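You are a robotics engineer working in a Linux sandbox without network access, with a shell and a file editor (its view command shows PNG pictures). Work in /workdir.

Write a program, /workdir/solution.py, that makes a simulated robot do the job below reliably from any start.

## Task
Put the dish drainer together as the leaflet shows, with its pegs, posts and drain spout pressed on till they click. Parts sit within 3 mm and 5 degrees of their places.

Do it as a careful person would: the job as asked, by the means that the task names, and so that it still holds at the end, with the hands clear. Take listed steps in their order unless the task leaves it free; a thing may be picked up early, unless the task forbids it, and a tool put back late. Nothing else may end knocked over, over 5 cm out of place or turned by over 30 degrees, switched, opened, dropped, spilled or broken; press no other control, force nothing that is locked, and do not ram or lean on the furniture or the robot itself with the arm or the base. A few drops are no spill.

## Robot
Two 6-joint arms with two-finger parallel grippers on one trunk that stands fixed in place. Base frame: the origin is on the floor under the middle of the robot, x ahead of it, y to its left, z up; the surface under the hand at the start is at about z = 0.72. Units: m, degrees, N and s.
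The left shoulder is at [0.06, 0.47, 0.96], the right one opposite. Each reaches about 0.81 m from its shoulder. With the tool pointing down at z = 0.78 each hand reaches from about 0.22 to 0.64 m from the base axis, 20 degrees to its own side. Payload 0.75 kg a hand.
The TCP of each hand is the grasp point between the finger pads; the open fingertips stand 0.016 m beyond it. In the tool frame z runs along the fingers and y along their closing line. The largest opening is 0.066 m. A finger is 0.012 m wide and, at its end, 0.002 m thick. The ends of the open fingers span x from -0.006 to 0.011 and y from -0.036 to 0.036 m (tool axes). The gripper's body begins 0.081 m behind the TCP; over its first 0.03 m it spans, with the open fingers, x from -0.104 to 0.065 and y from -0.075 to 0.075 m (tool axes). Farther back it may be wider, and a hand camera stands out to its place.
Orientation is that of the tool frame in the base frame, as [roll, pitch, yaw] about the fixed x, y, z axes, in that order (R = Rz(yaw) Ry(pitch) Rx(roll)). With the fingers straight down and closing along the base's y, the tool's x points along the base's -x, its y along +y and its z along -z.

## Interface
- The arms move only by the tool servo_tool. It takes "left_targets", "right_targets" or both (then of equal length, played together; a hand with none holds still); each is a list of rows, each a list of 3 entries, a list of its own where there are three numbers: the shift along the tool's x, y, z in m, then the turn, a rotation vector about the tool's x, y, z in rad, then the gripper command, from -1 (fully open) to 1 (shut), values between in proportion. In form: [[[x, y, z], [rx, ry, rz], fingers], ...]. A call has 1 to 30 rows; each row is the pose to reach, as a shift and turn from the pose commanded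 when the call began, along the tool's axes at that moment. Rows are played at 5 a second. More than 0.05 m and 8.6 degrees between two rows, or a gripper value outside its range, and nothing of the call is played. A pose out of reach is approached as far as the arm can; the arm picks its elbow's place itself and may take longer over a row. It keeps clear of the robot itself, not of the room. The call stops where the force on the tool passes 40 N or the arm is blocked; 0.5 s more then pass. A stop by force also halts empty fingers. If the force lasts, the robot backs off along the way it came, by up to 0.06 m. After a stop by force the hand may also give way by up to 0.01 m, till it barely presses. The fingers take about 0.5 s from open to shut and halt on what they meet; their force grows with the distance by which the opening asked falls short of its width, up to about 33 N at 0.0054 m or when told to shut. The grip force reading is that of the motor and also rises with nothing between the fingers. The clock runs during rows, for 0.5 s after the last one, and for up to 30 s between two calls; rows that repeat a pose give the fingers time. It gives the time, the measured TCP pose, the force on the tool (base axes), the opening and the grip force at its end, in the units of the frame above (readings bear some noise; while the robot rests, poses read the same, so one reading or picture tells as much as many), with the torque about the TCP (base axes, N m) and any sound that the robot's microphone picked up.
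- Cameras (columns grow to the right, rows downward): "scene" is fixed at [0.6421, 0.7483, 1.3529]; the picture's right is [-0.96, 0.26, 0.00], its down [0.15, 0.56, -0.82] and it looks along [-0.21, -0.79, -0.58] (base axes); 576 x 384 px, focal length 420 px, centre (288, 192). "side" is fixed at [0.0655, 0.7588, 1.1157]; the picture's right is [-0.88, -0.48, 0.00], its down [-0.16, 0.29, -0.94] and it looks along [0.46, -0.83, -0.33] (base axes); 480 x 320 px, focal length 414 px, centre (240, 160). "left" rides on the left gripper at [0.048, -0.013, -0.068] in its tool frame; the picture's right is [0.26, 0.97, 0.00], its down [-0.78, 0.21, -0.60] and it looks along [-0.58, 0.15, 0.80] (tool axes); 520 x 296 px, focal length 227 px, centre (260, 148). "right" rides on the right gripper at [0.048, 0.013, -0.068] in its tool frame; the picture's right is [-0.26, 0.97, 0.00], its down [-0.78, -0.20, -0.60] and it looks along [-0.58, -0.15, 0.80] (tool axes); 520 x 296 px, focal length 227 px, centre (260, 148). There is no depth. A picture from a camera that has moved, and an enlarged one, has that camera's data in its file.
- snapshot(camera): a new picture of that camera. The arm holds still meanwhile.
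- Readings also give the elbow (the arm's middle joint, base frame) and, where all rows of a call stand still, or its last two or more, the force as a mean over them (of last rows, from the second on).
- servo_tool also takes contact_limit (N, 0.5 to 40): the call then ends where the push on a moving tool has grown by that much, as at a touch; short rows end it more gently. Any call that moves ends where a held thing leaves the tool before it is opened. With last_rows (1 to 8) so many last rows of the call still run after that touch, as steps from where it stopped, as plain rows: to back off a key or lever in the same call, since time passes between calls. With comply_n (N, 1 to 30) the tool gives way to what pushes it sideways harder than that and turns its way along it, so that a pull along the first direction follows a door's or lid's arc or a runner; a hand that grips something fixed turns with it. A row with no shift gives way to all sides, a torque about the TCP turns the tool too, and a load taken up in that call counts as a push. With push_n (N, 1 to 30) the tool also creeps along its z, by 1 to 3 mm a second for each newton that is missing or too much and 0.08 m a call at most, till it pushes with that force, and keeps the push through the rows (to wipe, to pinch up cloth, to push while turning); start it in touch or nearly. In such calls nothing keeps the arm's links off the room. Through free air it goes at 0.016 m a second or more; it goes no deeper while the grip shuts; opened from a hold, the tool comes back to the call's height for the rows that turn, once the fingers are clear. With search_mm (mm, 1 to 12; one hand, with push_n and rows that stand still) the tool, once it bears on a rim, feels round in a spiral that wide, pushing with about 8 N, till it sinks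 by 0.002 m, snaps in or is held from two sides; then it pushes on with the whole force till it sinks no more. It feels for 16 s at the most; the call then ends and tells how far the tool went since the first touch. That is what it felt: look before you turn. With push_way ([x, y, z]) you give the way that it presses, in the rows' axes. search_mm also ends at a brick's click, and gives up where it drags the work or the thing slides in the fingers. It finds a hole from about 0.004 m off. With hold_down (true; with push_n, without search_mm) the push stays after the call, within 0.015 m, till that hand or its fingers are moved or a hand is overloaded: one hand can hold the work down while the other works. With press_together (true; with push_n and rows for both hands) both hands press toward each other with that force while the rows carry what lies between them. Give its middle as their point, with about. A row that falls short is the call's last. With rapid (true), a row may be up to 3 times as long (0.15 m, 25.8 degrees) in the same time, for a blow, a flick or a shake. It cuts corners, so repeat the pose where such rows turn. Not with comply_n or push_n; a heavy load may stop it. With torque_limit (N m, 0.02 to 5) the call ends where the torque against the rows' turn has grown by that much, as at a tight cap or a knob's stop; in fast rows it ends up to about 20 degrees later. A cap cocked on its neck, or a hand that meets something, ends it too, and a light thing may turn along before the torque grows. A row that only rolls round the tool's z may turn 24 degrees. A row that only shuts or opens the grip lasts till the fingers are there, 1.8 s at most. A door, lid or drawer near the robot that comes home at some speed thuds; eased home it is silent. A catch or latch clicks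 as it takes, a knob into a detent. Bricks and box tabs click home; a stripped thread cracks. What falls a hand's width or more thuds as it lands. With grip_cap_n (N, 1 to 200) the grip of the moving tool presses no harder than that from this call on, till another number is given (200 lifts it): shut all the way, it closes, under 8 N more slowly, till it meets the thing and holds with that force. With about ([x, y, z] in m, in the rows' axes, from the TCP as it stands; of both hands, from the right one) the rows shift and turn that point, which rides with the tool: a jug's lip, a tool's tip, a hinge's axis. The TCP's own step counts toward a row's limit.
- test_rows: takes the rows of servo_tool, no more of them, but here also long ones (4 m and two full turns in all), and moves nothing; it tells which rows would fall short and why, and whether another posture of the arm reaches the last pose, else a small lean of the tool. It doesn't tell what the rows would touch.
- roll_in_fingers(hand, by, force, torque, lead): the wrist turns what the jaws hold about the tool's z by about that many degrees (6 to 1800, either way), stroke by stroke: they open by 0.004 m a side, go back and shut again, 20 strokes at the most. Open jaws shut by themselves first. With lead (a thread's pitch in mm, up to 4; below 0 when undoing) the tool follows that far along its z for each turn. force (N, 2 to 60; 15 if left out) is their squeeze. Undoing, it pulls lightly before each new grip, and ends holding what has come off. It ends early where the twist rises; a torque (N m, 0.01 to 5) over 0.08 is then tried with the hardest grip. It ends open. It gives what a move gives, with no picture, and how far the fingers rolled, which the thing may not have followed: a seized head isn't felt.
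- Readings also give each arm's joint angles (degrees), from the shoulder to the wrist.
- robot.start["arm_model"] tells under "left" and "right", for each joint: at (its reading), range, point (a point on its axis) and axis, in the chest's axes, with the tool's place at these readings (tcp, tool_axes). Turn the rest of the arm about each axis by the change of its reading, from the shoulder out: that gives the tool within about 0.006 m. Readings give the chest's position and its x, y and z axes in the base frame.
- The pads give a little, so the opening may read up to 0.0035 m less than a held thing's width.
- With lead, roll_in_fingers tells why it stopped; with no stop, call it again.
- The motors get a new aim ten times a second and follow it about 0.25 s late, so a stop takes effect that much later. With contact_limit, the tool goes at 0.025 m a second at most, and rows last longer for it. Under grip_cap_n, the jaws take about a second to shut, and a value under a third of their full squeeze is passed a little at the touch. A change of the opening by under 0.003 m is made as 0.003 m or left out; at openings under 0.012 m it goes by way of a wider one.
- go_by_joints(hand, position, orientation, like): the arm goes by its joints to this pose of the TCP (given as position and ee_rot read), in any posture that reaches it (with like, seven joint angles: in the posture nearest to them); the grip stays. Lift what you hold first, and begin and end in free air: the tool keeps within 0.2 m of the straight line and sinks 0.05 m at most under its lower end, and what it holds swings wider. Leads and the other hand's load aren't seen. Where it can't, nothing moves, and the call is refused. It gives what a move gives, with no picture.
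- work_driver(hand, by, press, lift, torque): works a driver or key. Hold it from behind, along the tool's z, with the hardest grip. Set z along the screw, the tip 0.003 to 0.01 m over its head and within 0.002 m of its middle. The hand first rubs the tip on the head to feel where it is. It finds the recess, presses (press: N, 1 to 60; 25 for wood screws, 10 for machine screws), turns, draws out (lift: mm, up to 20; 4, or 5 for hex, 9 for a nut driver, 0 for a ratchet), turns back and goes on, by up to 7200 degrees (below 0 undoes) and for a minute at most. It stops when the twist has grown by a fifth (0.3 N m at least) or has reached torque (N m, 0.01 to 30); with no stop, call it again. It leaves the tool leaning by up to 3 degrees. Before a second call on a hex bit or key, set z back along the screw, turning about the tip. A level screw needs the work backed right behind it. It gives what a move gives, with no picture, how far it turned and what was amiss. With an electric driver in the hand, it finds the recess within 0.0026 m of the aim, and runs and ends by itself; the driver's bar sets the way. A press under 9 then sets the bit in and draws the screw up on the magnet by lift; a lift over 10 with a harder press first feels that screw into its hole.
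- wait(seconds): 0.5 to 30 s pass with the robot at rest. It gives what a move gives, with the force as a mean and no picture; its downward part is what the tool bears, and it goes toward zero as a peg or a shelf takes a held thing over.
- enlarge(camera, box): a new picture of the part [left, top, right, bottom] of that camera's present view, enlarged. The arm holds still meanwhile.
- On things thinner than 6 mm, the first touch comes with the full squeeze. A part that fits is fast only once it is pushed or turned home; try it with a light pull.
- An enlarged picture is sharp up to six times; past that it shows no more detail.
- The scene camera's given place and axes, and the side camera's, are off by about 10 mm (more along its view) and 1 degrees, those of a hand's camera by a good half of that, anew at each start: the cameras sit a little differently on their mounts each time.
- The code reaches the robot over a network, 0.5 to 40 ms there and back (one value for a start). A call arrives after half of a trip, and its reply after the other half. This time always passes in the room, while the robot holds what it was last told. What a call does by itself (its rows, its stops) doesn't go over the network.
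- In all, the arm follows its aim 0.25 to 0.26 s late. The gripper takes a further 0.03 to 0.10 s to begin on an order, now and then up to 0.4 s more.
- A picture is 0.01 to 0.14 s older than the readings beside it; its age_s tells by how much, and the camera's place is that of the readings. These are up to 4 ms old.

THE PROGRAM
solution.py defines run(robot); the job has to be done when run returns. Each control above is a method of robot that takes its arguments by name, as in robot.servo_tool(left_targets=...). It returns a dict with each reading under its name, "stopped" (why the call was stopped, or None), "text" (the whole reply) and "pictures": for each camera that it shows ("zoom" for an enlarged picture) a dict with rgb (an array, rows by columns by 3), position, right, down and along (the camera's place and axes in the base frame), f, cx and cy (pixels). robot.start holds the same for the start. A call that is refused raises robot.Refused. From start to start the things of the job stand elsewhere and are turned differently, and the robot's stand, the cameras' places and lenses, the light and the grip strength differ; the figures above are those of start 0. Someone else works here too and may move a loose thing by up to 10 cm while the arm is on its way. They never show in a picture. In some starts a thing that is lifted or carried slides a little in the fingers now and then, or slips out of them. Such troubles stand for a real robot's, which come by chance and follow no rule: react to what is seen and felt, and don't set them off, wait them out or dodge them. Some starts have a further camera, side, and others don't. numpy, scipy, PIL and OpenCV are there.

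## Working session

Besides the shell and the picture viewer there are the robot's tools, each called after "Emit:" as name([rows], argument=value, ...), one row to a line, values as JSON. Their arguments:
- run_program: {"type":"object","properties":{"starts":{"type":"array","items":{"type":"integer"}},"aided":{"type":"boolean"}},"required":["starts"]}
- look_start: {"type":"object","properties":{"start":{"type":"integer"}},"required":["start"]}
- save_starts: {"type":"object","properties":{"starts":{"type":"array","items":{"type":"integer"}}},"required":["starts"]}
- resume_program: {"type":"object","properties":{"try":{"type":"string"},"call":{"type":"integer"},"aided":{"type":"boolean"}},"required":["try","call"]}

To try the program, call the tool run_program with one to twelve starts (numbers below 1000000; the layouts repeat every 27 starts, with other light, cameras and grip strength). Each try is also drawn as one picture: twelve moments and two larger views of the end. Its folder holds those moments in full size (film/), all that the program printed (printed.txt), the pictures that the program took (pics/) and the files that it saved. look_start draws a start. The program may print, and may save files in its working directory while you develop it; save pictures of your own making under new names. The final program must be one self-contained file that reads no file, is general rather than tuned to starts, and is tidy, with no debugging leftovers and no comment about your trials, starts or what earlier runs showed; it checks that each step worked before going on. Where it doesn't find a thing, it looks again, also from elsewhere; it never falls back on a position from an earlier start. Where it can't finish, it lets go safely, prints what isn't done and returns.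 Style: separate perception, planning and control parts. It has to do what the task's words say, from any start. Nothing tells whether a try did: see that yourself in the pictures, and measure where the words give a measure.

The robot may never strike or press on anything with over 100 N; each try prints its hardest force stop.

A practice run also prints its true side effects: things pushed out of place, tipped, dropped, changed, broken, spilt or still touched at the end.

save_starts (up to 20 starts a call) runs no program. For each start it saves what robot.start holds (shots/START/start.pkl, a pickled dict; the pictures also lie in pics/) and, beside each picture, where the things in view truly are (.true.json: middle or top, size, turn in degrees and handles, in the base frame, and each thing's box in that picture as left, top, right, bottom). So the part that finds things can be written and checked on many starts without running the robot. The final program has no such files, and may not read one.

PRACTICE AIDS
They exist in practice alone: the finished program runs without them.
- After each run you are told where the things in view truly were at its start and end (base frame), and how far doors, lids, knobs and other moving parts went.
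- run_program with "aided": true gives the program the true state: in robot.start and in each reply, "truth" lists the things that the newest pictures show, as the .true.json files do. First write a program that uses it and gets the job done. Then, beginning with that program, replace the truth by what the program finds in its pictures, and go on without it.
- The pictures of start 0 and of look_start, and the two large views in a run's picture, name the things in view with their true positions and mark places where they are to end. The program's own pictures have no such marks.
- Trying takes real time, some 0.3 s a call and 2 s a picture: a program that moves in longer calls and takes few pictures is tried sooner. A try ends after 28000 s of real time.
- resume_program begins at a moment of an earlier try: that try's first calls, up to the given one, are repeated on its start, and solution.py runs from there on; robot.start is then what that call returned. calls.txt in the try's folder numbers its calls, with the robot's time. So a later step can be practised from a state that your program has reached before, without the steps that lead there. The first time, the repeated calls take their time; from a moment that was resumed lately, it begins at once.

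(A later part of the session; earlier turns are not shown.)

```bash
cd /workdir; cat src/j_parts.py; cat exp/dev.py exp/main.py; cat build.sh
```

```text
# =============================================================================
# Planning, 1: how each kind of part may be held, and where it belongs.
# =============================================================================

FINGERTIP = np.array([3 * MM, 0, 15.55 * MM, 1])
WRIST = np.array([0, 0, -HAND, 1])


def grasps(point, closing, width, cost=0.0, beyond=10, tilts=range(0, 360, 10)):
    """All ways to close along a line on a point (mm), with the fingertips so far beyond it."""
    return [(pose(np.multiply(point, MM), turn_onto(Y, closing) @ rot(Y * tilt * DEG))
             @ pose(beyond * MM * Z - FINGERTIP[:3]), width * MM, cost) for tilt in tilts]


def rail_grasps():
    """Across the rail anywhere along it, also askew, with the fingertips just clear of the table."""
    for along, roll, tilt in itertools.product(range(-147, 148, 21), range(-25, 26, 5), range(-60, 61, 10)):
        height = max(4 - abs(roll) / 6, 1.2) + 12 * abs(math.sin(roll * DEG)) + 4.5 * abs(math.sin(tilt * DEG))
        tips = pose((along * MM, 0, height * MM), rot(X * roll * DEG) @ rot(Y * (180 + tilt) * DEG))
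        yield tips @ pose(-FINGERTIP[:3]), 19.6 * MM, (along / 70) ** 2 + (roll / 8) ** 2


class Kind:
    """turns: how many turns about its z look alike; mouth: how far from home it meets its seat (mm);
    tips: what has to find its way in (mm); clicks: whether it has to be pressed on."""

    def __init__(self, turns, mouth, tips, clicks, *families):
        self.turns = np.array([flat_pose(0, 0, 0, 2 * math.pi * k / turns) for k in range(turns)])
        self.mouth, self.tips, self.clicks = mouth * MM, np.array(tips) * MM, clicks
        self.grasps, self.widths, self.costs = map(np.array, zip(*itertools.chain(*families)))

    def nearest(self, home, T):
        """Of the poses that look like home, the one nearest to T."""
        return max(home @ self.turns, key=lambda turned: turned[:3, 0] @ T[:3, 0])

    def entered(self, offset):
        """Whether a part that stands so to its home has found its way in."""
        tips = apply(offset, self.tips) - self.tips
        return np.abs(tips[:, :2]).max() < 4 * MM and tips[:, 2].max() < self.mouth - 1.5 * MM and offset[2, 2] > 0.95


KINDS = {
    "tray": Kind(1, 0, [], False, *(grasps((NIPPLE[0] + aside, 158.4, 29), sign * Y, 2.6, abs(aside) / 10, 5)
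                                    for aside in (-15, 0, 15) for sign in SIGNS)),
    "hoop": Kind(2, 16.7, [(45, 0, 0), (-45, 0, 0)], False,
                 *(grasps((0, 0, 88), rot(X * roll * DEG) @ Y, 11.8, beyond=8) for roll in range(-90, 91, 10)),
                 *(grasps((0, 0, 88), rot(X * roll * DEG) @ Y, 11.8, 4, 3) for roll in (-90, -75, 75, 90)),
                 *(grasps((sign * 31, 0, 86.4), Y, 5.8, 4, 5) for sign in SIGNS),
                 *(grasps((sign * 45, 0, 55), closing, 5.8, 4, 6) for sign in SIGNS for closing in (X, Y))),
    "peg": Kind(24, 13.8, [(0, 0, 0)], True, grasps((0, 0, 88), Y, 15, 0.3), grasps((0, 0, 72), Y, 16),
                grasps((0, 0, 42), Y, 18, 0.3), *(grasps((0, 0, height), Y, 17, 4, 4.5) for height in (80, 55, 25))),
    "cup": Kind(2, 12.3, [(28, 28, 0), (-28, 28, 0), (28, -28, 0), (-28, -28, 0)], False,
                *(grasps(np.cross(Z, across) * aside + Z * height, across, 56, abs(aside) / 20 + abs(height - 58) / 40)
                  for across in (X, Y) for aside in (-13, 0, 13) for height in (62, 45, 25))),
    "divider": Kind(2, 68.5, [(0, 24, 0), (0, -24, 0)], False, grasps((0, 0, 84), X, 11.3, beyond=7),
                    grasps((0, 0, 83), Y, 26.8, 1, 3),
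                    *(grasps((0, aside, height), X, 3.7, 0.5, 7) for aside in (-14, 14) for height in (62, 44))),
    "spout": Kind(24, 13.6, [(0, 0, 0)], True, grasps((0, 0, 30), Y, 16.6, 0, 6), grasps((0, 0, 30), Y, 16.6, 1, 3),
                  grasps((0, 0, 41), Y, 16.6, 1, 6), grasps((0, 0, 8), Y, 20.7, 1, 6),
                  *(grasps((0, 0, 24.85), sign * Z, 49.7, 3, 4, [0]) for sign in SIGNS)),
    "post": Kind(24, 14.4, [(0, 0, 0)], True, grasps((0, 0, 80), Y, 8.2, 0, 6),
                 *(grasps((0, 0, height), Y, 16, 3) for height in (60, 45, 24))),
    "rail": Kind(2, 16.3, [(145, 0, 0), (-145, 0, 0)], False, rail_grasps(),
                 *(grasps((along, 0, 6.2), sign * Z, 12.5, 8, 6) for along in (-70, 0, 70) for sign in SIGNS)),
}


# The leaflet's steps: the kind of part, what it goes onto, and its seats there.
STEPS = (("hoop", "tray", [seat(0, y, TRAY_FLOOR) for y in HOOP_ROWS]),
         ("peg", "tray", [seat(x, y, 21) for x, y in PEG_STUDS]),
         ("cup", "tray", [seat(*CUP_FRAME[:2], TRAY_FLOOR)]),
         ("divider", "cup", [seat(0, 0, 3)]),
         ("spout", "tray", [pose(NIPPLE * MM, turn_onto(Z, -Y))]),
         ("post", "tray", [seat(x, y, 34.2) for x, y in CORNERS]),
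         ("rail", "tray", [seat(x, 0, 104.1, math.pi / 2) for x in (90, -90)]))


# ---------------------------------------------------------------- development only
import pickle, time, json
np.set_printoptions(precision=2, suppress=True, linewidth=220)
def draw(matches, pictures, scale=1):
    out=[]
    for p in pictures:
        im=cv2.resize(np.clip(p.rgb[:,:,::-1],0,255).astype(np.uint8),None,fx=scale,fy=scale,interpolation=cv2.INTER_CUBIC)
        for m in matches:
            if m.picture is p:
                for px,w in zip(m.pixels,m.weights):
                    cv2.circle(im,tuple(np.round((px+0.5)*scale-0.5).astype(int)),1,(0,255,0) if w>0.5 else (0,0,255),-1)
        out.append(im)
    return out
def tile(ims,cols):
    h=max(i.shape[0] for i in ims); w=max(i.shape[1] for i in ims); M=np.zeros(((len(ims)+cols-1)//cols*h,cols*w,3),np.uint8)
    for k,i in enumerate(ims): M[k//cols*h:k//cols*h+i.shape[0],k%cols*w:k%cols*w+i.shape[1]]=i
    return M
def kind_of(t): return [k for k in ('hoop','peg','post','rail','cup','divider','spout') if k in t['name']][0]
def truth_layout(start):
    tr={}
    for c in ('scene','side','left','right'):
        for t in json.load(open(f'/workdir/shots/{start%27}/pics/000_{c}.true.json'))['things']: tr[t['name'],tuple(t['centre'])]=t
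    W=[]
    for t in tr.values():
        k=kind_of(t); x,y,z=t['centre']; yaw=t['yaw']*DEG
        if k in('hoop','peg','post','divider'): T=flat_pose(x,y,0.728,0)
        elif k=='spout': T=pose((x,y,0.7295),rot(Z*yaw)@rot(Y*93*DEG))@pose(-Z*0.025)
        else: T=flat_pose(x,y,0.72,yaw+(math.pi/2 if k=='cup' else 0))
        W.append((k,T))
        if k=='divider': c=np.array([x+0.09,y-0.33,0.72])
    return [('tray',pose(c)),('peg board',pose(c+[0.07,-0.32,0])),('hoop board',pose(c+[0.05,0.282,0])),('divider stand',pose(c+[-0.09,0.33,0]))]+W
def scene_from_truth(robot,start,sig=None):
    sc=Scene(robot); W=truth_layout(start); f=f'/workdir/tmp/leaf{start%27}.pkl'
    W.append(('leaflet',W[0][1]@(pickle.load(open(f,'rb')) if os.path.exists(f) else flat_pose(.225,.04,0,0))))
    for t in sc.kit:
        i=[k for k,_ in W].index(t.kind); sc.attach(t,t.parent,W.pop(i)[1],spread(2,1)*(LEVEL if t.parent is sc.table else 0.5))
    sc.missing=[]
    return sc
def describe(arm,T):
    return f"{arm.side[0]} tilt {angle_between(T[:3,2],-Z)/DEG:.0f} roll {math.asin(T[2,1])/DEG:.0f} q {np.round(arm.angles_for(T)/DEG).astype(int).tolist()}"
def describe_plan(part,plan):
    s=describe(plan.first.arm,part.pose@plan.first.grasp)+f" at {np.round(apply(plan.first.grasp,FINGERTIP[:3]-8*MM*Z)/MM).astype(int).tolist()}"
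    last=plan.second or plan.first
    if plan.second: s+=' >> '+describe(plan.first.arm,plan.meeting@plan.first.grasp)+' | '+describe(last.arm,plan.meeting@last.grasp)+f" at {np.round(apply(last.grasp,FINGERTIP[:3]-8*MM*Z)/MM).astype(int).tolist()}"
    return s+' -> '+describe(last.arm,plan.seat@last.grasp)
import os,builtins
def print(*a,**k):
    if '/runs/' in os.getcwd():
        with open('log.txt','a') as f: builtins.print(*a,file=f)
    else: builtins.print(*a)
def start_number(): return int(os.getcwd().split('start')[-1].split('_')[0])
DBG=dict(n=0,truth={},save=True,time=0)
_fit0=fit
_pic0=Picture.__init__
def _pic(self,shot,*a): _pic0(self,shot,*a); self.raw=shot['rgb']
Picture.__init__=_pic
def fit(belief,pictures,things,scenery,*a,**k):
    m=_fit0(belief,pictures,things,scenery,*a,**k)
    if DBG['save'] and pictures and any(t.kind=='finger' for t in things):
        cv2.imwrite(f"look{DBG['n']:03d}.jpg",tile(draw(m,pictures),2))
        pickle.dump(([dict(rgb=cv2.imencode('.jpg',p.raw,[1,96])[1],f=p.f,cx=p.centre[0]+.5,cy=p.centre[1]+.5,pose=p.camera.pose) for p in pictures],[(t.kind,t.pose) for t in scenery]),open(f"look{DBG['n']:03d}.pkl",'wb')); DBG['n']+=1
    DBG['m']=m
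    return m
class Spy:
    def __init__(self,robot): self.r=robot; self.start=robot.start; self.Refused=robot.Refused; self.calls=0
    def __getattr__(self,name):
        def call(**k):
            rep=getattr(self.r,name)(**k); self.calls+=1
            DBG['last']=rep; DBG['time']=rep.get('time',DBG['time'])
            if 'truth' in rep: DBG['truth']=rep['truth']
            if name=='wait': print(stamp(),'WAIT')
            if name=='servo_tool':
                DBG['move']=rep
                extra=[l for l in rep['text'].split('\n') if not re.match(r'(left|right)(_| joints allow)|time|chest',l) and l.strip()]
                if extra and extra!=DBG.get('extra'): print('   TEXT',extra)
                DBG['extra']=extra
            return rep
        return call
def truth_of(thing):
    tr=DBG['truth']; tr=tr['things'] if isinstance(tr,dict) and 'things' in tr else tr
    if thing.kind=='tray': return ''
    c=[t for t in tr if kind_of(t)==thing.kind]
    if not c: return ''
    t=min(c,key=lambda t:norm(t['centre']-thing.middle))
    return f"truth-est {(t['centre']-thing.middle)/MM} tilt {t['tilt']} yaw {t['yaw']}"
def say(tag,arm,part,ref=None):
    s=f"[{DBG['time']:.0f}s L{DBG['n']-1}] {tag} G {DBG['move'][arm.side+'_grip_force']} w {arm.width/MM:.1f} F {np.round(arm.force)}"
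    if ref is not None:
        d=between(pose(),inv(ref)@part.pose); s+=f" off {d[:3]/MM} {d[3:]/DEG}"
    print(s,'sup %.2f'%(support(DBG['m'],[part]) or -1),truth_of(part),flush=True)

def register():
    import sys,types
    m=types.ModuleType(__name__); m.__dict__.update(globals()); sys.modules['<run_path>']=m
def checkpoint(name,robot,scene,*state):
    register(); pickle.dump(PLAYS,open('plays.pkl','wb'))
    scene.robot=None; pickle.dump((scene,)+state,open(f'ck_{name}_{robot.calls+DBG.get("calls0",0)}.pkl','wb')); scene.robot=robot
def restore(path,robot):
    register()
    state=pickle.load(open(path,'rb')); state[0].robot=robot; DBG['calls0']=int(path.split('_')[-1][:-4]); return state

PLAYS=[]
_play0=Driver.play
def _play(self,commands):
    q0=self.arm.angles; t0=DBG['time']
    try: _play0(self,commands)
    finally: PLAYS.append(dict(side=self.arm.side,q0=q0,c=np.array(commands),q=self.arm.angles,t0=t0,t=DBG['time'],F=self.arm.force,held=self.arm.held and self.arm.held.kind,tag=DBG.get('tag')))
Driver.play=_play

def stamp(): return f"[{DBG['time']:.0f}s L{DBG['n']-1}]"
def wrap_method(cls,name,after):
    f=getattr(cls,name)
    def g(self,*a,**k):
        t=time.time(); r=f(self,*a,**k); DBG['dt']=time.time()-t; after(self,r,*a,**k); return r
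    setattr(cls,name,g)
DBG['merits']=[]
def _mer(self,r,thing,sup,pictures,**k):
    DBG['merits'].append(-1 if r is None else round(float(r),2)); DBG['trial']=DBG['m']
wrap_method(Scene,'try_out',_mer)
def per_cam(m,things):
    return ' '.join(f"{n[:2]}{s:.2f}".replace('0.','.') for n in ('left','right','scene','side') for s in [support([x for x in m if x.picture.name==n],things)] if s is not None)
def _exa(self,r,thing,pictures):
    DBG['merits'].append(f"{r:.2f}"+(f"({per_cam(DBG['m'],self.family(thing))} c{coverage(DBG['m'],thing):.2f})" if r>0.3 else '')); DBG['trial']=DBG['m']
wrap_method(Scene,'examine',_exa)
def _dump(tag,pictures):
    m=DBG.get('trial') or []; ps=list({id(x.picture):x.picture for x in m}.values())[:6] or pictures
    if ps and DBG['save']: DBG['k']=DBG.get('k',0)+1; cv2.imwrite(f"miss{DBG['n']:03d}_{DBG['k']}_{tag.replace(' ','')}.jpg",tile(draw(m,ps),2))
def _find(self,r,thing,guesses,freedom,pictures,**k):
    if DBG['merits'] or r: print(stamp(),'FOUND' if r else 'no',thing.kind,*DBG['merits'],f"{np.round(thing.middle/MM).astype(int)} yaw {yaw_of(thing.pose)/DEG:.0f} up {thing.pose[2,2]:.2f}" if r and not k else '',f"{DBG['dt']:.0f}s")
    if not r and DBG['merits']: _dump(thing.kind,pictures)
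    DBG['merits']=[]
wrap_method(Scene,'find',_find)
def _follow(self,r,thing,pictures,*a):
    m=DBG['merits']
    if not r or -1<max(m)<0.45 or m[0]<max(m)-0.025: print(stamp(),'follow',thing.kind,m,r)
    if not r: _dump(thing.kind,pictures)
    DBG['merits']=[]
wrap_method(Scene,'follow',_follow)
_glance0=Hands.review
def _glance(self,part,*a,**k):
    T=part.local; r=_glance0(self,part,*a,**k); d=between(inv(T)@PINCH,inv(part.local)@PINCH)
    if norm(d[:3])>2*MM or angle_between(T[:3,2],part.local[:3,2])>3.5*DEG: print(stamp(),'SLID',part.kind,d[:3]/MM,d[3:]/DEG,sys._getframe(1).f_code.co_name)
    return r
Hands.review=_glance
import sys
def before(cls,name,fn):
    f=getattr(cls,name)
    def g(self,*a,**k): fn(self,*a,**k); return f(self,*a,**k)
    setattr(cls,name,g)
before(Lookout,'scan',lambda self,spot,*a,**k: print(stamp(),'scan',np.array(spot),np.array(a),k))
before(Job,'fetch',lambda self,part,plan,goal: print(stamp(),'=====',part.kind,f'{plan.cost:.0f}',describe_plan(part,plan)))
def _filled(self,r,place):
    p=min((t for t in self.scene.kit if t.kind==place.kind),key=lambda t:norm(place.offset(t)[:3,3])); d=between(pose(),place.offset(p))
    print(stamp(),'DONE' if place.done() else 'NOT YET',place.kind,d[:3]/MM,d[3:]/DEG,truth_of(p))
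wrap_method(Job,'fill',_filled)
def _ck(self,place):
    self.scene.robot and checkpoint(f'{self.places.index(place)}{place.kind}',self.scene.robot,self.scene,self)
before(Job,'fill',_ck)
def run(robot):
    robot=Spy(robot); DBG['truth']=robot.start.get('truth',[]); t0=time.time()
    try:
        if RESUME:
            job=restore(RESUME,robot)[1]; Lookout.survey=lambda self:None
        else: job=Job(robot)
        if ONLY is not None and not RESUME: job.places=[job.places[k] for k in ONLY]
        def quit(self,r):
            DBG['troubles']=DBG.get('troubles',0)+bool(sys.exc_info()[0])
            if DBG['troubles']>MAXT or job.lookout.given_up: raise RuntimeError('dev abort')
        wrap_method(Hands,'recover',quit)
        job.work(); job.finish()
    except Exception:
        import traceback; print(traceback.format_exc())
    print('real',time.time()-t0)
import sys
MAXT=6
RESUME=None
ONLY=None
#!/bin/bash
# build.sh [experiment [python line]]  -> solution.py ; always refreshes tmp/lib.py
cd /workdir; export LC_ALL=C; cat src/*.py exp/dev.py > tmp/lib.py
if [ -n "$1" ]; then cat tmp/lib.py exp/$1.py > solution.py; echo "$2" >> solution.py; else cat src/*.py | grep -v '^ *say(' > solution.py; fi
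python3 -m py_compile solution.py
```

```bash
cd /workdir; grep -n "===== spout" runs/031_start132/log.txt runs/031_start130/log.txt | cut -c1-200; echo; awk '/===== spout/{f=1} f' runs/031_start132/log.txt | grep -v " aim \| peck " | head -50 | cut -c1-230
```

```text
runs/031_start132/log.txt:244:[1018s L176] ===== spout 3 r tilt 17 roll 15 q [16, 62, 50, -8, 80, -158] at [5, 1, 29] -> r tilt 46 roll 45 q [57, 37, 117, -76, 44, -138]
runs/031_start130/log.txt:239:[822s L152] ===== spout 3 r tilt 13 roll -0 q [24, 61, 52, 9, 61, -56] at [5, 0, 31] -> r tilt 10 roll -0 q [37, 34, 104, 10, 38, -64]

[1018s L176] ===== spout 3 r tilt 17 roll 15 q [16, 62, 50, -8, 80, -158] at [5, 1, 29] -> r tilt 46 roll 45 q [57, 37, 117, -76, 44, -138]
[1072s L183] seen G 33.0 w 15.0 F [-2. -4.  3.] off [-0.04 -0.32  9.46] [-0.35  0.23 -0.15] sup 0.70 truth-est [-2.08  4.71 -1.75] tilt 91 yaw -178.0
[1073s L183] sink 0 G 32.9 w 15.0 F [-2. -3.  4.] off [-0.17 -0.14  7.13] [ 0.05  0.3  -0.07] sup 0.70 truth-est [-1.13  4.38 -1.66] tilt 91 yaw -178.0
[1074s L183] sink 0 G 32.8 w 15.0 F [-2. -4.  3.] off [-0.41 -0.26  4.42] [-0.54  0.13 -0.18] sup 0.70 truth-est [-2.19  4.67 -2.32] tilt 91 yaw -178.0
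[1075s L183] sink 0 G 32.9 w 15.0 F [-2. -4.  4.] off [-0.32 -0.25  2.91] [-0.29  0.1  -0.19] sup 0.70 truth-est [-1.24  4.16 -2.43] tilt 91 yaw -178.0
[1076s L183] sink 0 G 33.3 w 15.0 F [-3. -5.  4.] off [-0.55 -0.11  1.49] [-0.09  0.13 -0.17] sup 0.70 truth-est [-1.32  4.75 -2.21] tilt 91 yaw -178.0
[1076s L183] sink 2 G 32.6 w 15.0 F [-3. -6.  1.] off [-0.2  -0.24  1.51] [-0.6   0.38 -0.14] sup 0.70 truth-est [-2.01  4.76 -2.56] tilt 91 yaw -179.0
[1077s L183] sink 4 G 32.3 w 15.0 F [ 1.  0. -2.] off [-0.17 -0.43  1.09] [-0.2   0.31  0.01] sup 0.70 truth-est [-1.32  4.35 -1.75] tilt 91 yaw -179.0
[1078s L183] sink 6 G 33.4 w 15.0 F [ 1. -3. -3.] off [-0.13 -0.21  1.  ] [-0.25  0.24 -0.08] sup 0.70 truth-est [-1.11  4.25 -2.63] tilt 91 yaw -178.0
[1078s L184] follow spout [0.67, 0.7] True
[1078s L184] sunk G 33.4 w 15.0 F [ 1. -3. -3.] off [ 0.55 -0.15  1.83] [-0.3  -1.67 -0.1 ] sup 0.69 truth-est [-2.36  4.9  -2.47] tilt 91 yaw -178.0
[1096s L186] press 8.5 -0.1 [2.4 0.9 1.9] G 33.0 w 15.0 F [ 1. -4. -3.] off [ 0.21 -0.05  1.74] [-0.17  0.11 -0.17] sup 0.70 truth-est [-1.53  5.45 -1.74] tilt 89 yaw 178.0
[1098s L187] press 12.0 -0.0 [-1.5  8.1  4. ] G 33.3 w 15.0 F [ -0. -12.   2.] off [ 0.32 -0.07  1.73] [ 0.    0.06 -0.21] sup 0.69 truth-est [-1.61  5.44 -1.86] tilt 89 yaw 178.0
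   TEXT ['heard: snap']
[1100s L188] press 15.5 -0.7 [1.6 7.6 3. ] G 32.5 w 15.0 F [ -1. -12.   1.] off [0.32 0.19 0.09] [ 0.01  0.55 -0.02] sup 0.72 truth-est [-1.34  4.74 -1.93] tilt 89 yaw 178.0
[1117s L190] DONE spout [-0.2  -0.04  0.  ] [-0.13  0.16 -0.09] truth-est [-1.55  4.76 -2.36] tilt 90 yaw 180.0
[1117s L192] follow hoop [0.35, 0.63] True
[1139s L197] sunk G 33.0 w 10.9 F [ 3. -4.  2.] off [ 0.29  0.61 -0.08] [ 4.44 -0.34  0.01] sup 0.67 truth-est [-2.99  5.23 -1.79] tilt 5 yaw 90.0
[1148s L198] DONE hoop [-0.32 -0.12 -0.14] [ 1.85 -0.08  0.12] truth-est [-2.46  4.59 -1.84] tilt 2 yaw 90.0
[1148s L199] ===== post 10 r tilt 40 roll -0 q [11, 36, 94, 60, 44, -103] at [0, -1, 82] >> r tilt 37 roll -3 q [49, 13, 99, 18, 32, -27] | l tilt 53 roll -3 q [-45, 43, 70, -57, 57, -80] at [0, -1, 23] -> l tilt 50 roll -0 q [-20
[1239s L210] follow post [0.57, 0.7] True
[1244s L211] seen G 32.8 w 14.7 F [-3.  1.  4.] off [ 0.33  0.03 11.68] [-0.18 -0.01  0.51] sup 0.73 truth-est [-3.22  5.31 -1.43] tilt 0 yaw -75.0
[1246s L211] sink 0 G 32.4 w 14.7 F [-9.  3.  2.] off [-0.13  0.33  7.85] [0.07 0.09 0.14] sup 0.73 truth-est [-3.83  5.31 -1.6 ] tilt 0 yaw -75.0
[1246s L211] sink 0 G 33.3 w 14.7 F [-8.  2.  4.] off [-0.21  0.38  3.95] [ 0.2   0.23 -0.06] sup 0.73 truth-est [-3.88  5.35 -1.7 ] tilt 1 yaw -75.0
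[1247s L211] sink 0 G 33.0 w 14.7 F [-2. -0.  4.] off [ 0.47 -0.31  1.4 ] [-0.13 -0.04 -0.06] sup 0.73 truth-est [-3.46  5.66 -2.15] tilt 0 yaw -75.0
[1248s L211] sink 2 G 32.8 w 14.7 F [-1.  2.  5.] off [ 0.5  -0.34  1.32] [-0.22 -0.09 -0.08] sup 0.73 truth-est [-3.44  5.63 -2.07] tilt 0 yaw -75.0
[1248s L211] sink 4 G 32.8 w 14.7 F [-6.  2.  9.] off [ 0.51 -0.24  1.22] [-0.21 -0.05 -0.05] sup 0.73 truth-est [-3.45  5.53 -1.97] tilt 1 yaw -75.0
[1249s L211] sink 6 G 33.6 w 14.7 F [-5.  2.  8.] off [ 0.44 -0.23  1.12] [-0.15  0.16  0.11] sup 0.73 truth-est [-3.55  5.54 -1.87] tilt 1 yaw -75.0
[1249s L212] sunk G 33.6 w 14.7 F [-5.  2.  8.] off [ 0.28 -0.27  1.28] [-0.23  0.26  0.31] sup 0.72 truth-est [-3.53  5.4  -2.03] tilt 1 yaw -75.0
[1251s L213] press 8.5 -0.1 [-3.2 -1.6  0.9] G 32.6 w 14.7 F [-5. -0.  9.] off [ 0.38 -0.2   1.16] [ 0.08 -0.32 -0.41] sup 0.70 truth-est [-3.36  4.53 -1.93] tilt 0 yaw -76.0
[1252s L214] press 12.0 -0.2 [-5.2 -2.2  0.9] G 33.1 w 14.7 F [ 4. -3. 10.] off [0.52 0.02 1.05] [ 0.19 -0.37 -0.27] sup 0.68 truth-est [-3.44  5.37 -1.82] tilt 0 yaw -76.0
[1253s L215] press 15.5 -0.2 [-4.4 -2.7  1. ] G 33.0 w 14.7 F [ 1. -1. 15.] off [0.32 0.38 0.99] [ 0.13 -0.54 -0.43] sup 0.69 truth-est [-3.98  5.08 -1.76] tilt 0 yaw -76.0
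[1254s L216] press 19.0 -0.2 [-3.6 -0.8  1. ] G 32.8 w 14.7 F [ 3. -4. 19.] off [0.17 0.48 0.89] [ 0.13 -0.51 -0.51] sup 0.70 truth-est [-3.9   5.06 -1.67] tilt 0 yaw -76.0
[1256s L217] press 22.5 -0.1 [-4.4 -1.1  1.4] G 32.9 w 14.7 F [ 0. -2. 22.] off [0.17 0.56 0.84] [ 0.04 -0.76 -0.2 ] sup 0.67 truth-est [-3.74  4.97 -1.63] tilt 1 yaw -76.0
[1257s L218] press 26.0 0.4 [-3.5 -1.1  1.6] G 33.2 w 14.7 F [-5. -1. 25.] off [0.27 0.46 0.72] [-0.45 -1.   -0.31] sup 0.70 truth-est [-3.61  4.64 -1.5 ] tilt 1 yaw -76.0
[1258s L219] press 29.5 1.7 [-2.9 -1.4 -0.1] G 33.1 w 14.7 F [-3. -2. 26.] off [0.07 0.15 0.06] [-0.38 -0.77 -0.37] sup 0.71 truth-est [-3.6   4.94 -1.85] tilt 1 yaw -76.0
[1259s L220] press 33.0 6.3 [-2.9 -1.9  0.9] G 32.8 w 15.4 F [-1. -4. 25.] off [ 0.05  0.22 -0.03] [-0.3  -0.73 -0.85] sup 0.72 truth-est [-3.63  4.83 -1.77] tilt 1 yaw -76.0
[1260s L221] follow post [0.73, 0.77] True
[1260s L221] press 36.5 11.8 [-1.8 -1.3  0.9] G 33.7 w 14.3 F [ 3. -6. 26.] off [0.02 0.03 0.08] [ 0.32 -0.08 -0.88] sup 0.77 truth-est [-4.23  5.28 -1.88] tilt 0 yaw -73.0
[1268s L222] NOT YET post [-0.04 -0.01  0.14] [ 0.08 -0.   -0.12] truth-est [-4.12  5.11 -1.94] tilt 0 yaw -72.0
[1268s L225] follow spout [0.07, 0.05] False
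[1268s L225] scan [ 0.4  -0.19  0.75] [ 0.11 65.  ] {'anyhow': True}
[1282s L226] FOUND spout 0.75(le.81 ri.67 si.78 c0.83) [ 396 -190  746] yaw 180 up 0.00 5s
[1307s L228] follow spout [0.72, 0.75] True
[1310s L229] sunk G 33.4 w 15.0 F [-1. -2.  0.] off [0.16 0.01 0.07] [0.06 0.19 4.38] sup 0.69 truth-est [-3.04  4.15 -2.95] tilt 90 yaw 180.0
[1330s L231] press 8.5 0.1 [-5.1  7.9  5. ] G 33.1 w 15.0 F [ 7. -3. -2.] off [ 0.05 -0.11  0.19] [-0.05 -0.02 -0.14] sup 0.71 truth-est [-2.06  4.02 -2.8 ] tilt 90 yaw 180.0
[1332s L232] press 12.0 0.1 [-1.6  6.3  8.6] G 32.5 w 15.0 F [  1. -10.  -1.] off [ 0.04 -0.13  0.14] [-0.01  0.06 -0.14] sup 0.72 truth-est [-1.98  4.02 -2.83] tilt 90 yaw 180.0
[1334s L233] press 15.5 0.1 [-2.5 10.6  8.4] G 33.0 w 15.0 F [  3. -13.  -3.] off [ 0.05 -0.14  0.13] [ 0.12  0.11 -0.32] sup 0.71 truth-est [-1.97  4.04 -1.91] tilt 90 yaw 180.0
[1336s L234] press 19.0 0.2 [-1.9 13.9  4.9] G 33.8 w 15.0 F [  6. -15.  -1.] off [ 0.03 -0.06  0.18] [ 0.15  0.15 -0.27] sup 0.73 truth-est [-2.09  3.95 -2.85] tilt 90 yaw 180.0
[1337s L235] press 22.5 0.2 [-3.4 18.5  7.5] G 33.7 w 15.0 F [  1. -20.  -4.] off [ 0.06 -0.13  0.12] [ 0.09  0.19 -0.26] sup 0.73 truth-est [-2.19  3.94 -1.91] tilt 90 yaw 180.0
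```

```bash
cd /workdir; awk '/===== spout/{f=1} f' runs/031_start130/log.txt | grep -v " aim \| peck " | head -60 | cut -c1-230
```

```text
[822s L152] ===== spout 3 r tilt 13 roll -0 q [24, 61, 52, 9, 61, -56] at [5, 0, 31] -> r tilt 10 roll -0 q [37, 34, 104, 10, 38, -64]
[832s L154] follow spout [0.77, 0.81] True
[857s L157] follow spout [0.62, 0.66] True
[865s L159] seen G 33.3 w 15.8 F [-5. -3.  2.] off [ 0.86  0.53 10.42] [-0.2   0.07 -0.22] sup 0.65 truth-est [-5.99 -1.91 -0.73] tilt 90 yaw -3.0
[866s L159] sink 0 G 32.9 w 15.8 F [-4. -3.  3.] off [0.75 0.36 8.  ] [ 0.02 -0.03 -0.27] sup 0.65 truth-est [-6.24 -2.33 -0.57] tilt 90 yaw -4.0
[867s L159] sink 0 G 32.3 w 15.8 F [-5. -4.  2.] off [0.97 0.52 6.18] [ 0.13 -0.07 -0.28] sup 0.65 truth-est [-6.13 -2.16 -0.78] tilt 90 yaw -5.0
[868s L159] sink 0 G 33.6 w 15.8 F [-4. -4.  1.] off [0.9  0.26 4.48] [ 0.05 -0.08 -0.25] sup 0.65 truth-est [-6.35 -2.85 -0.71] tilt 90 yaw -5.0
[869s L159] sink 0 G 33.4 w 15.8 F [-4. -4.  2.] off [0.82 0.29 2.77] [ 0.03  0.05 -0.24] sup 0.65 truth-est [-6.3  -2.57 -0.68] tilt 90 yaw 0.0
[869s L159] sink 0 G 32.5 w 15.8 F [-5. -4.  2.] off [0.61 0.13 1.18] [ 0.03  0.08 -0.22] sup 0.65 truth-est [-6.46 -2.15 -0.49] tilt 90 yaw 1.0
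[870s L159] sink 2 G 33.3 w 15.8 F [ 1. -1.  1.] off [ 0.45 -0.21  1.09] [ 0.    0.04 -0.14] sup 0.65 truth-est [-6.79 -2.24 -0.31] tilt 90 yaw 0.0
[871s L159] sink 4 G 32.8 w 15.8 F [-0. -5.  2.] off [0.32 0.23 0.79] [-0.37  0.08 -0.26] sup 0.65 truth-est [-6.19 -2.54 -0.2 ] tilt 90 yaw 1.0
[872s L159] sink 6 G 33.2 w 15.8 F [-1. -4.  1.] off [ 0.48 -0.34  0.32] [-0.37 -0.02 -0.08] sup 0.65 truth-est [-6.75 -3.02 -0.32] tilt 90 yaw -3.0
[872s L160] sunk G 33.2 w 15.8 F [-1. -4.  1.] off [ 0.4  -0.17  1.12] [0.11 0.03 0.1 ] sup 0.64 truth-est [-6.34 -2.79 -0.27] tilt 90 yaw -3.0
[897s L162] press 8.5 0.1 [-0.2  3.6  3.5] G 33.0 w 15.8 F [ 3. -6. -6.] off [0.81 0.26 1.51] [-0.62 -1.72 -0.09] sup 0.66 truth-est [-5.48 -2.33 -0.74] tilt 90 yaw -4.0
[899s L163] press 12.0 0.1 [-1.6  6.1  3.2] G 33.2 w 15.8 F [ -7. -15.   1.] off [1.23 0.16 1.61] [-0.71 -0.08 -0.17] sup 0.63 truth-est [-5.63 -2.34 -0.88] tilt 89 yaw 23.0
[901s L164] press 15.5 0.1 [-2.   9.9  4.5] G 32.5 w 15.8 F [ -2. -14.   3.] off [1.12 0.16 1.52] [-0.4  -0.05 -0.41] sup 0.66 truth-est [-5.77 -2.4  -0.78] tilt 89 yaw 18.0
   TEXT ['heard: snap']
[903s L165] press 19.0 0.2 [-2.3 14.8  3.7] G 33.0 w 15.8 F [  1. -16.  -1.] off [1.18 0.03 0.21] [-0.57 -0.33 -0.42] sup 0.65 truth-est [-5.64 -2.17 -0.72] tilt 89 yaw 11.0
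[920s L167] DONE spout [0.88 0.92 0.11] [-0.17 -1.23 -0.03] truth-est [-5.24 -0.4  -1.09] tilt 90 yaw -1.0
[920s L169] follow hoop [0.21, 0.68] True
[920s L170] follow divider [0.65, 0.68] True
[946s L174] sunk G 32.9 w 4.8 F [-0. -1. -0.] off [-0.22  0.7   0.07] [ 4.66 -0.06 -0.08] sup 0.72 truth-est [-3.93  2.42 -0.46] tilt 5 yaw 90.0
[954s L175] DONE hoop [-0.06  0.1  -0.02] [-1.62 -0.14 -0.12] truth-est [-3.81  1.96 -0.53] tilt 2 yaw 89.0
[954s L176] ===== post 10 r tilt 40 roll 0 q [6, 47, 74, 38, 73, 63] at [0, -1, 82] >> r tilt 36 roll -4 q [43, 21, 88, 33, 54, 118] | l tilt 54 roll 4 q [-48, 36, 84, -66, 41, -87] at [0, -1, 23] -> l tilt 50 roll -0 q [-20, 52, 
[1041s L188] seen G 33.1 w 14.5 F [-8.  3.  3.] off [-0.37  0.26  8.85] [ 0.26  0.31 -0.09] sup 0.71 truth-est [-3.37  1.94 -0.28] tilt 0 yaw -105.0
[1042s L188] sink 0 G 32.8 w 14.5 F [0. 1. 4.] off [1.08 0.4  7.23] [ 0.13 -0.13  0.18] sup 0.71 truth-est [-4.52  2.01 -0.68] tilt 0 yaw -105.0
[1043s L188] sink 2 G 33.0 w 14.5 F [-2.  1.  4.] off [1.27 0.1  6.84] [ 0.02 -0.39  0.07] sup 0.71 truth-est [-4.46  2.22 -0.28] tilt 0 yaw -105.0
[1044s L188] sink 1 G 32.2 w 14.5 F [-6.  2.  3.] off [0.34 0.28 2.69] [ 0.04 -0.04 -0.  ] sup 0.71 truth-est [-3.88  1.88 -1.13] tilt 0 yaw -105.0
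[1044s L188] sink 0 G 32.2 w 14.5 F [-8.  3.  6.] off [0.44 0.19 1.28] [-0.09  0.12  0.19] sup 0.71 truth-est [-4.1   1.93 -0.72] tilt 0 yaw -105.0
[1045s L188] sink 2 G 33.0 w 14.5 F [-3.  1.  4.] off [0.47 0.08 1.29] [-0.14  0.12  0.2 ] sup 0.71 truth-est [-4.11  2.01 -0.73] tilt 0 yaw -105.0
[1046s L188] sink 4 G 33.4 w 14.5 F [-0.  1.  5.] off [0.58 0.09 1.3 ] [-0.06 -0.25 -0.17] sup 0.71 truth-est [-3.93  2.01 -0.74] tilt 0 yaw -105.0
[1047s L188] sink 6 G 32.9 w 14.5 F [ 0. -1.  8.] off [0.62 0.11 1.29] [-0.05 -0.29 -0.15] sup 0.71 truth-est [-3.94  2.   -0.73] tilt 0 yaw -105.0
[1047s L189] sunk G 32.9 w 14.5 F [ 0. -1.  8.] off [ 0.03 -0.    1.06] [-0.14 -0.17 -0.1 ] sup 0.74 truth-est [-4.    1.86 -0.56] tilt 0 yaw -105.0
[1048s L190] press 8.5 0.1 [-1.2 -1.   1.1] G 33.9 w 14.5 F [-4.  1.  8.] off [-0.16  0.03  1.02] [ 0.03 -0.25 -0.23] sup 0.69 truth-est [-3.8   1.83 -0.53] tilt 0 yaw -105.0
[1049s L191] press 12.0 0.1 [-1.6 -0.3  1.1] G 33.2 w 14.5 F [-3. -0. 13.] off [-0.25  0.26  1.01] [ 0.09 -0.17 -0.31] sup 0.70 truth-est [-3.93  1.65 -0.55] tilt 0 yaw -105.0
[1050s L192] press 15.5 0.1 [-2.  -0.3  1.5] G 32.7 w 14.5 F [ 5. -2. 14.] off [-0.12  0.35  0.95] [ 0.25 -0.24 -0.28] sup 0.70 truth-est [-4.    1.7  -0.51] tilt 0 yaw -105.0
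[1051s L193] press 19.0 0.1 [-1.6 -0.4  1.3] G 32.9 w 14.5 F [ 1. -1. 20.] off [-0.06  0.61  0.89] [ 0.42 -0.3  -0.25] sup 0.69 truth-est [-4.03  1.55 -0.46] tilt 1 yaw -105.0
   TEXT ['heard: snap']
[1052s L194] press 22.5 0.2 [-1.5 -1.   1.4] G 32.8 w 14.5 F [-5. -0. 23.] off [-0.04  0.12 -0.03] [ 0.08 -0.02 -0.36] sup 0.69 truth-est [-4.26  1.91 -0.56] tilt 0 yaw -105.0
[1060s L195] DONE post [-0.05  0.04  0.08] [ 0.04  0.07 -0.21] truth-est [-4.22  1.98 -0.62] tilt 0 yaw -105.0
[1060s L197] follow spout [0.33, 0.36] False
[1060s L197] scan [ 0.4  -0.19  0.74] [ 0.11 65.  ] {'anyhow': True}
[1076s L198] no spout 0.41(le.51 ri.32 sc.46 c0.70)  7s
[1076s L198] no spout 0.00 0.00 0.08  6s
[1076s L198] FOUND spout 0.57(le.68 ri.62 sc.54 c0.84) 0.00 0.00 [ 397 -188  745] yaw -81 up -0.05 6s
[1103s L200] follow spout [0.68, 0.71] True
[1106s L201] sunk G 33.1 w 15.8 F [-0.  0.  0.] off [ 0.37  0.16 -0.03] [ 0.08  0.12 -0.77] sup 0.70 truth-est [-4.65  0.75 -1.18] tilt 90 yaw -1.0
[1124s L203] press 8.5 0.0 [-2.5  5.1  7.7] G 32.4 w 15.8 F [ -5. -13.   1.] off [ 0.59 -0.16  0.07] [-0.14 -0.18  0.05] sup 0.71 truth-est [-4.6   1.08 -0.11] tilt 90 yaw 1.0
[1125s L204] press 12.0 0.1 [-3.4  9.7  8.1] G 32.9 w 15.8 F [ -2. -14.   3.] off [ 0.58 -0.3   0.09] [-0.23 -0.07  0.01] sup 0.71 truth-est [-4.69  1.14 -0.15] tilt 90 yaw 0.0
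[1127s L205] press 15.5 0.1 [-2.2 11.4  7.2] G 32.9 w 15.8 F [ -4. -16.   3.] off [ 0.56 -0.3   0.18] [-0.23 -0.12 -0.01] sup 0.71 truth-est [-4.69  1.19 -0.11] tilt 90 yaw -1.0
[1129s L206] press 19.0 0.2 [-2.5 15.5  5.2] G 33.1 w 15.8 F [ -6. -22.   4.] off [ 0.55 -0.2   0.15] [-0.1  -0.19 -0.16] sup 0.71 truth-est [-4.66  1.2  -1.07] tilt 90 yaw -1.0
[1131s L207] press 22.5 0.4 [-4.8 21.   4.9] G 33.4 w 15.8 F [ -5. -23.   1.] off [ 0.63 -0.24  0.24] [-0.13 -0.21 -0.27] sup 0.73 truth-est [-4.69  1.26 -0.15] tilt 90 yaw 0.0
[1133s L208] press 26.0 2.6 [-0.1 18.4  6.6] G 32.6 w 16.0 F [ -2. -23.   0.] off [ 0.9  -0.49  0.02] [-0.57 -0.45 -0.13] sup 0.71 truth-est [-4.82  1.22 -0.32] tilt 90 yaw 1.0
[1135s L209] follow spout [0.56, 0.69] True
[1135s L209] press 29.5 6.5 [-0.3 22.7  5.3] G 32.6 w 16.0 F [ -9. -32.   5.] off [ 1.32 -0.78 -0.09] [-0.81 -1.   -0.04] sup 0.71 truth-est [-5.04  1.1  -1.51] tilt 90 yaw -1.0
   TEXT ['stops so far: 1, the hardest at 40 N', 'stopped in row 1 (right hand): the force on the tool passed its limit at 40 N (the readings are from after the stop); the commanded pose is now the measured one']
Letting go of the spout in its seat: stopped in row 1 (right hand): the force on the tool passed its limit at 40 N (the readings are from after the stop); the commanded pose is now the measured one
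   TEXT ['stops so far: 1, the hardest at 40 N']
[1146s L209] follow spout [0.08, 0.02] False
Trying again: the spout isn't where it was
```

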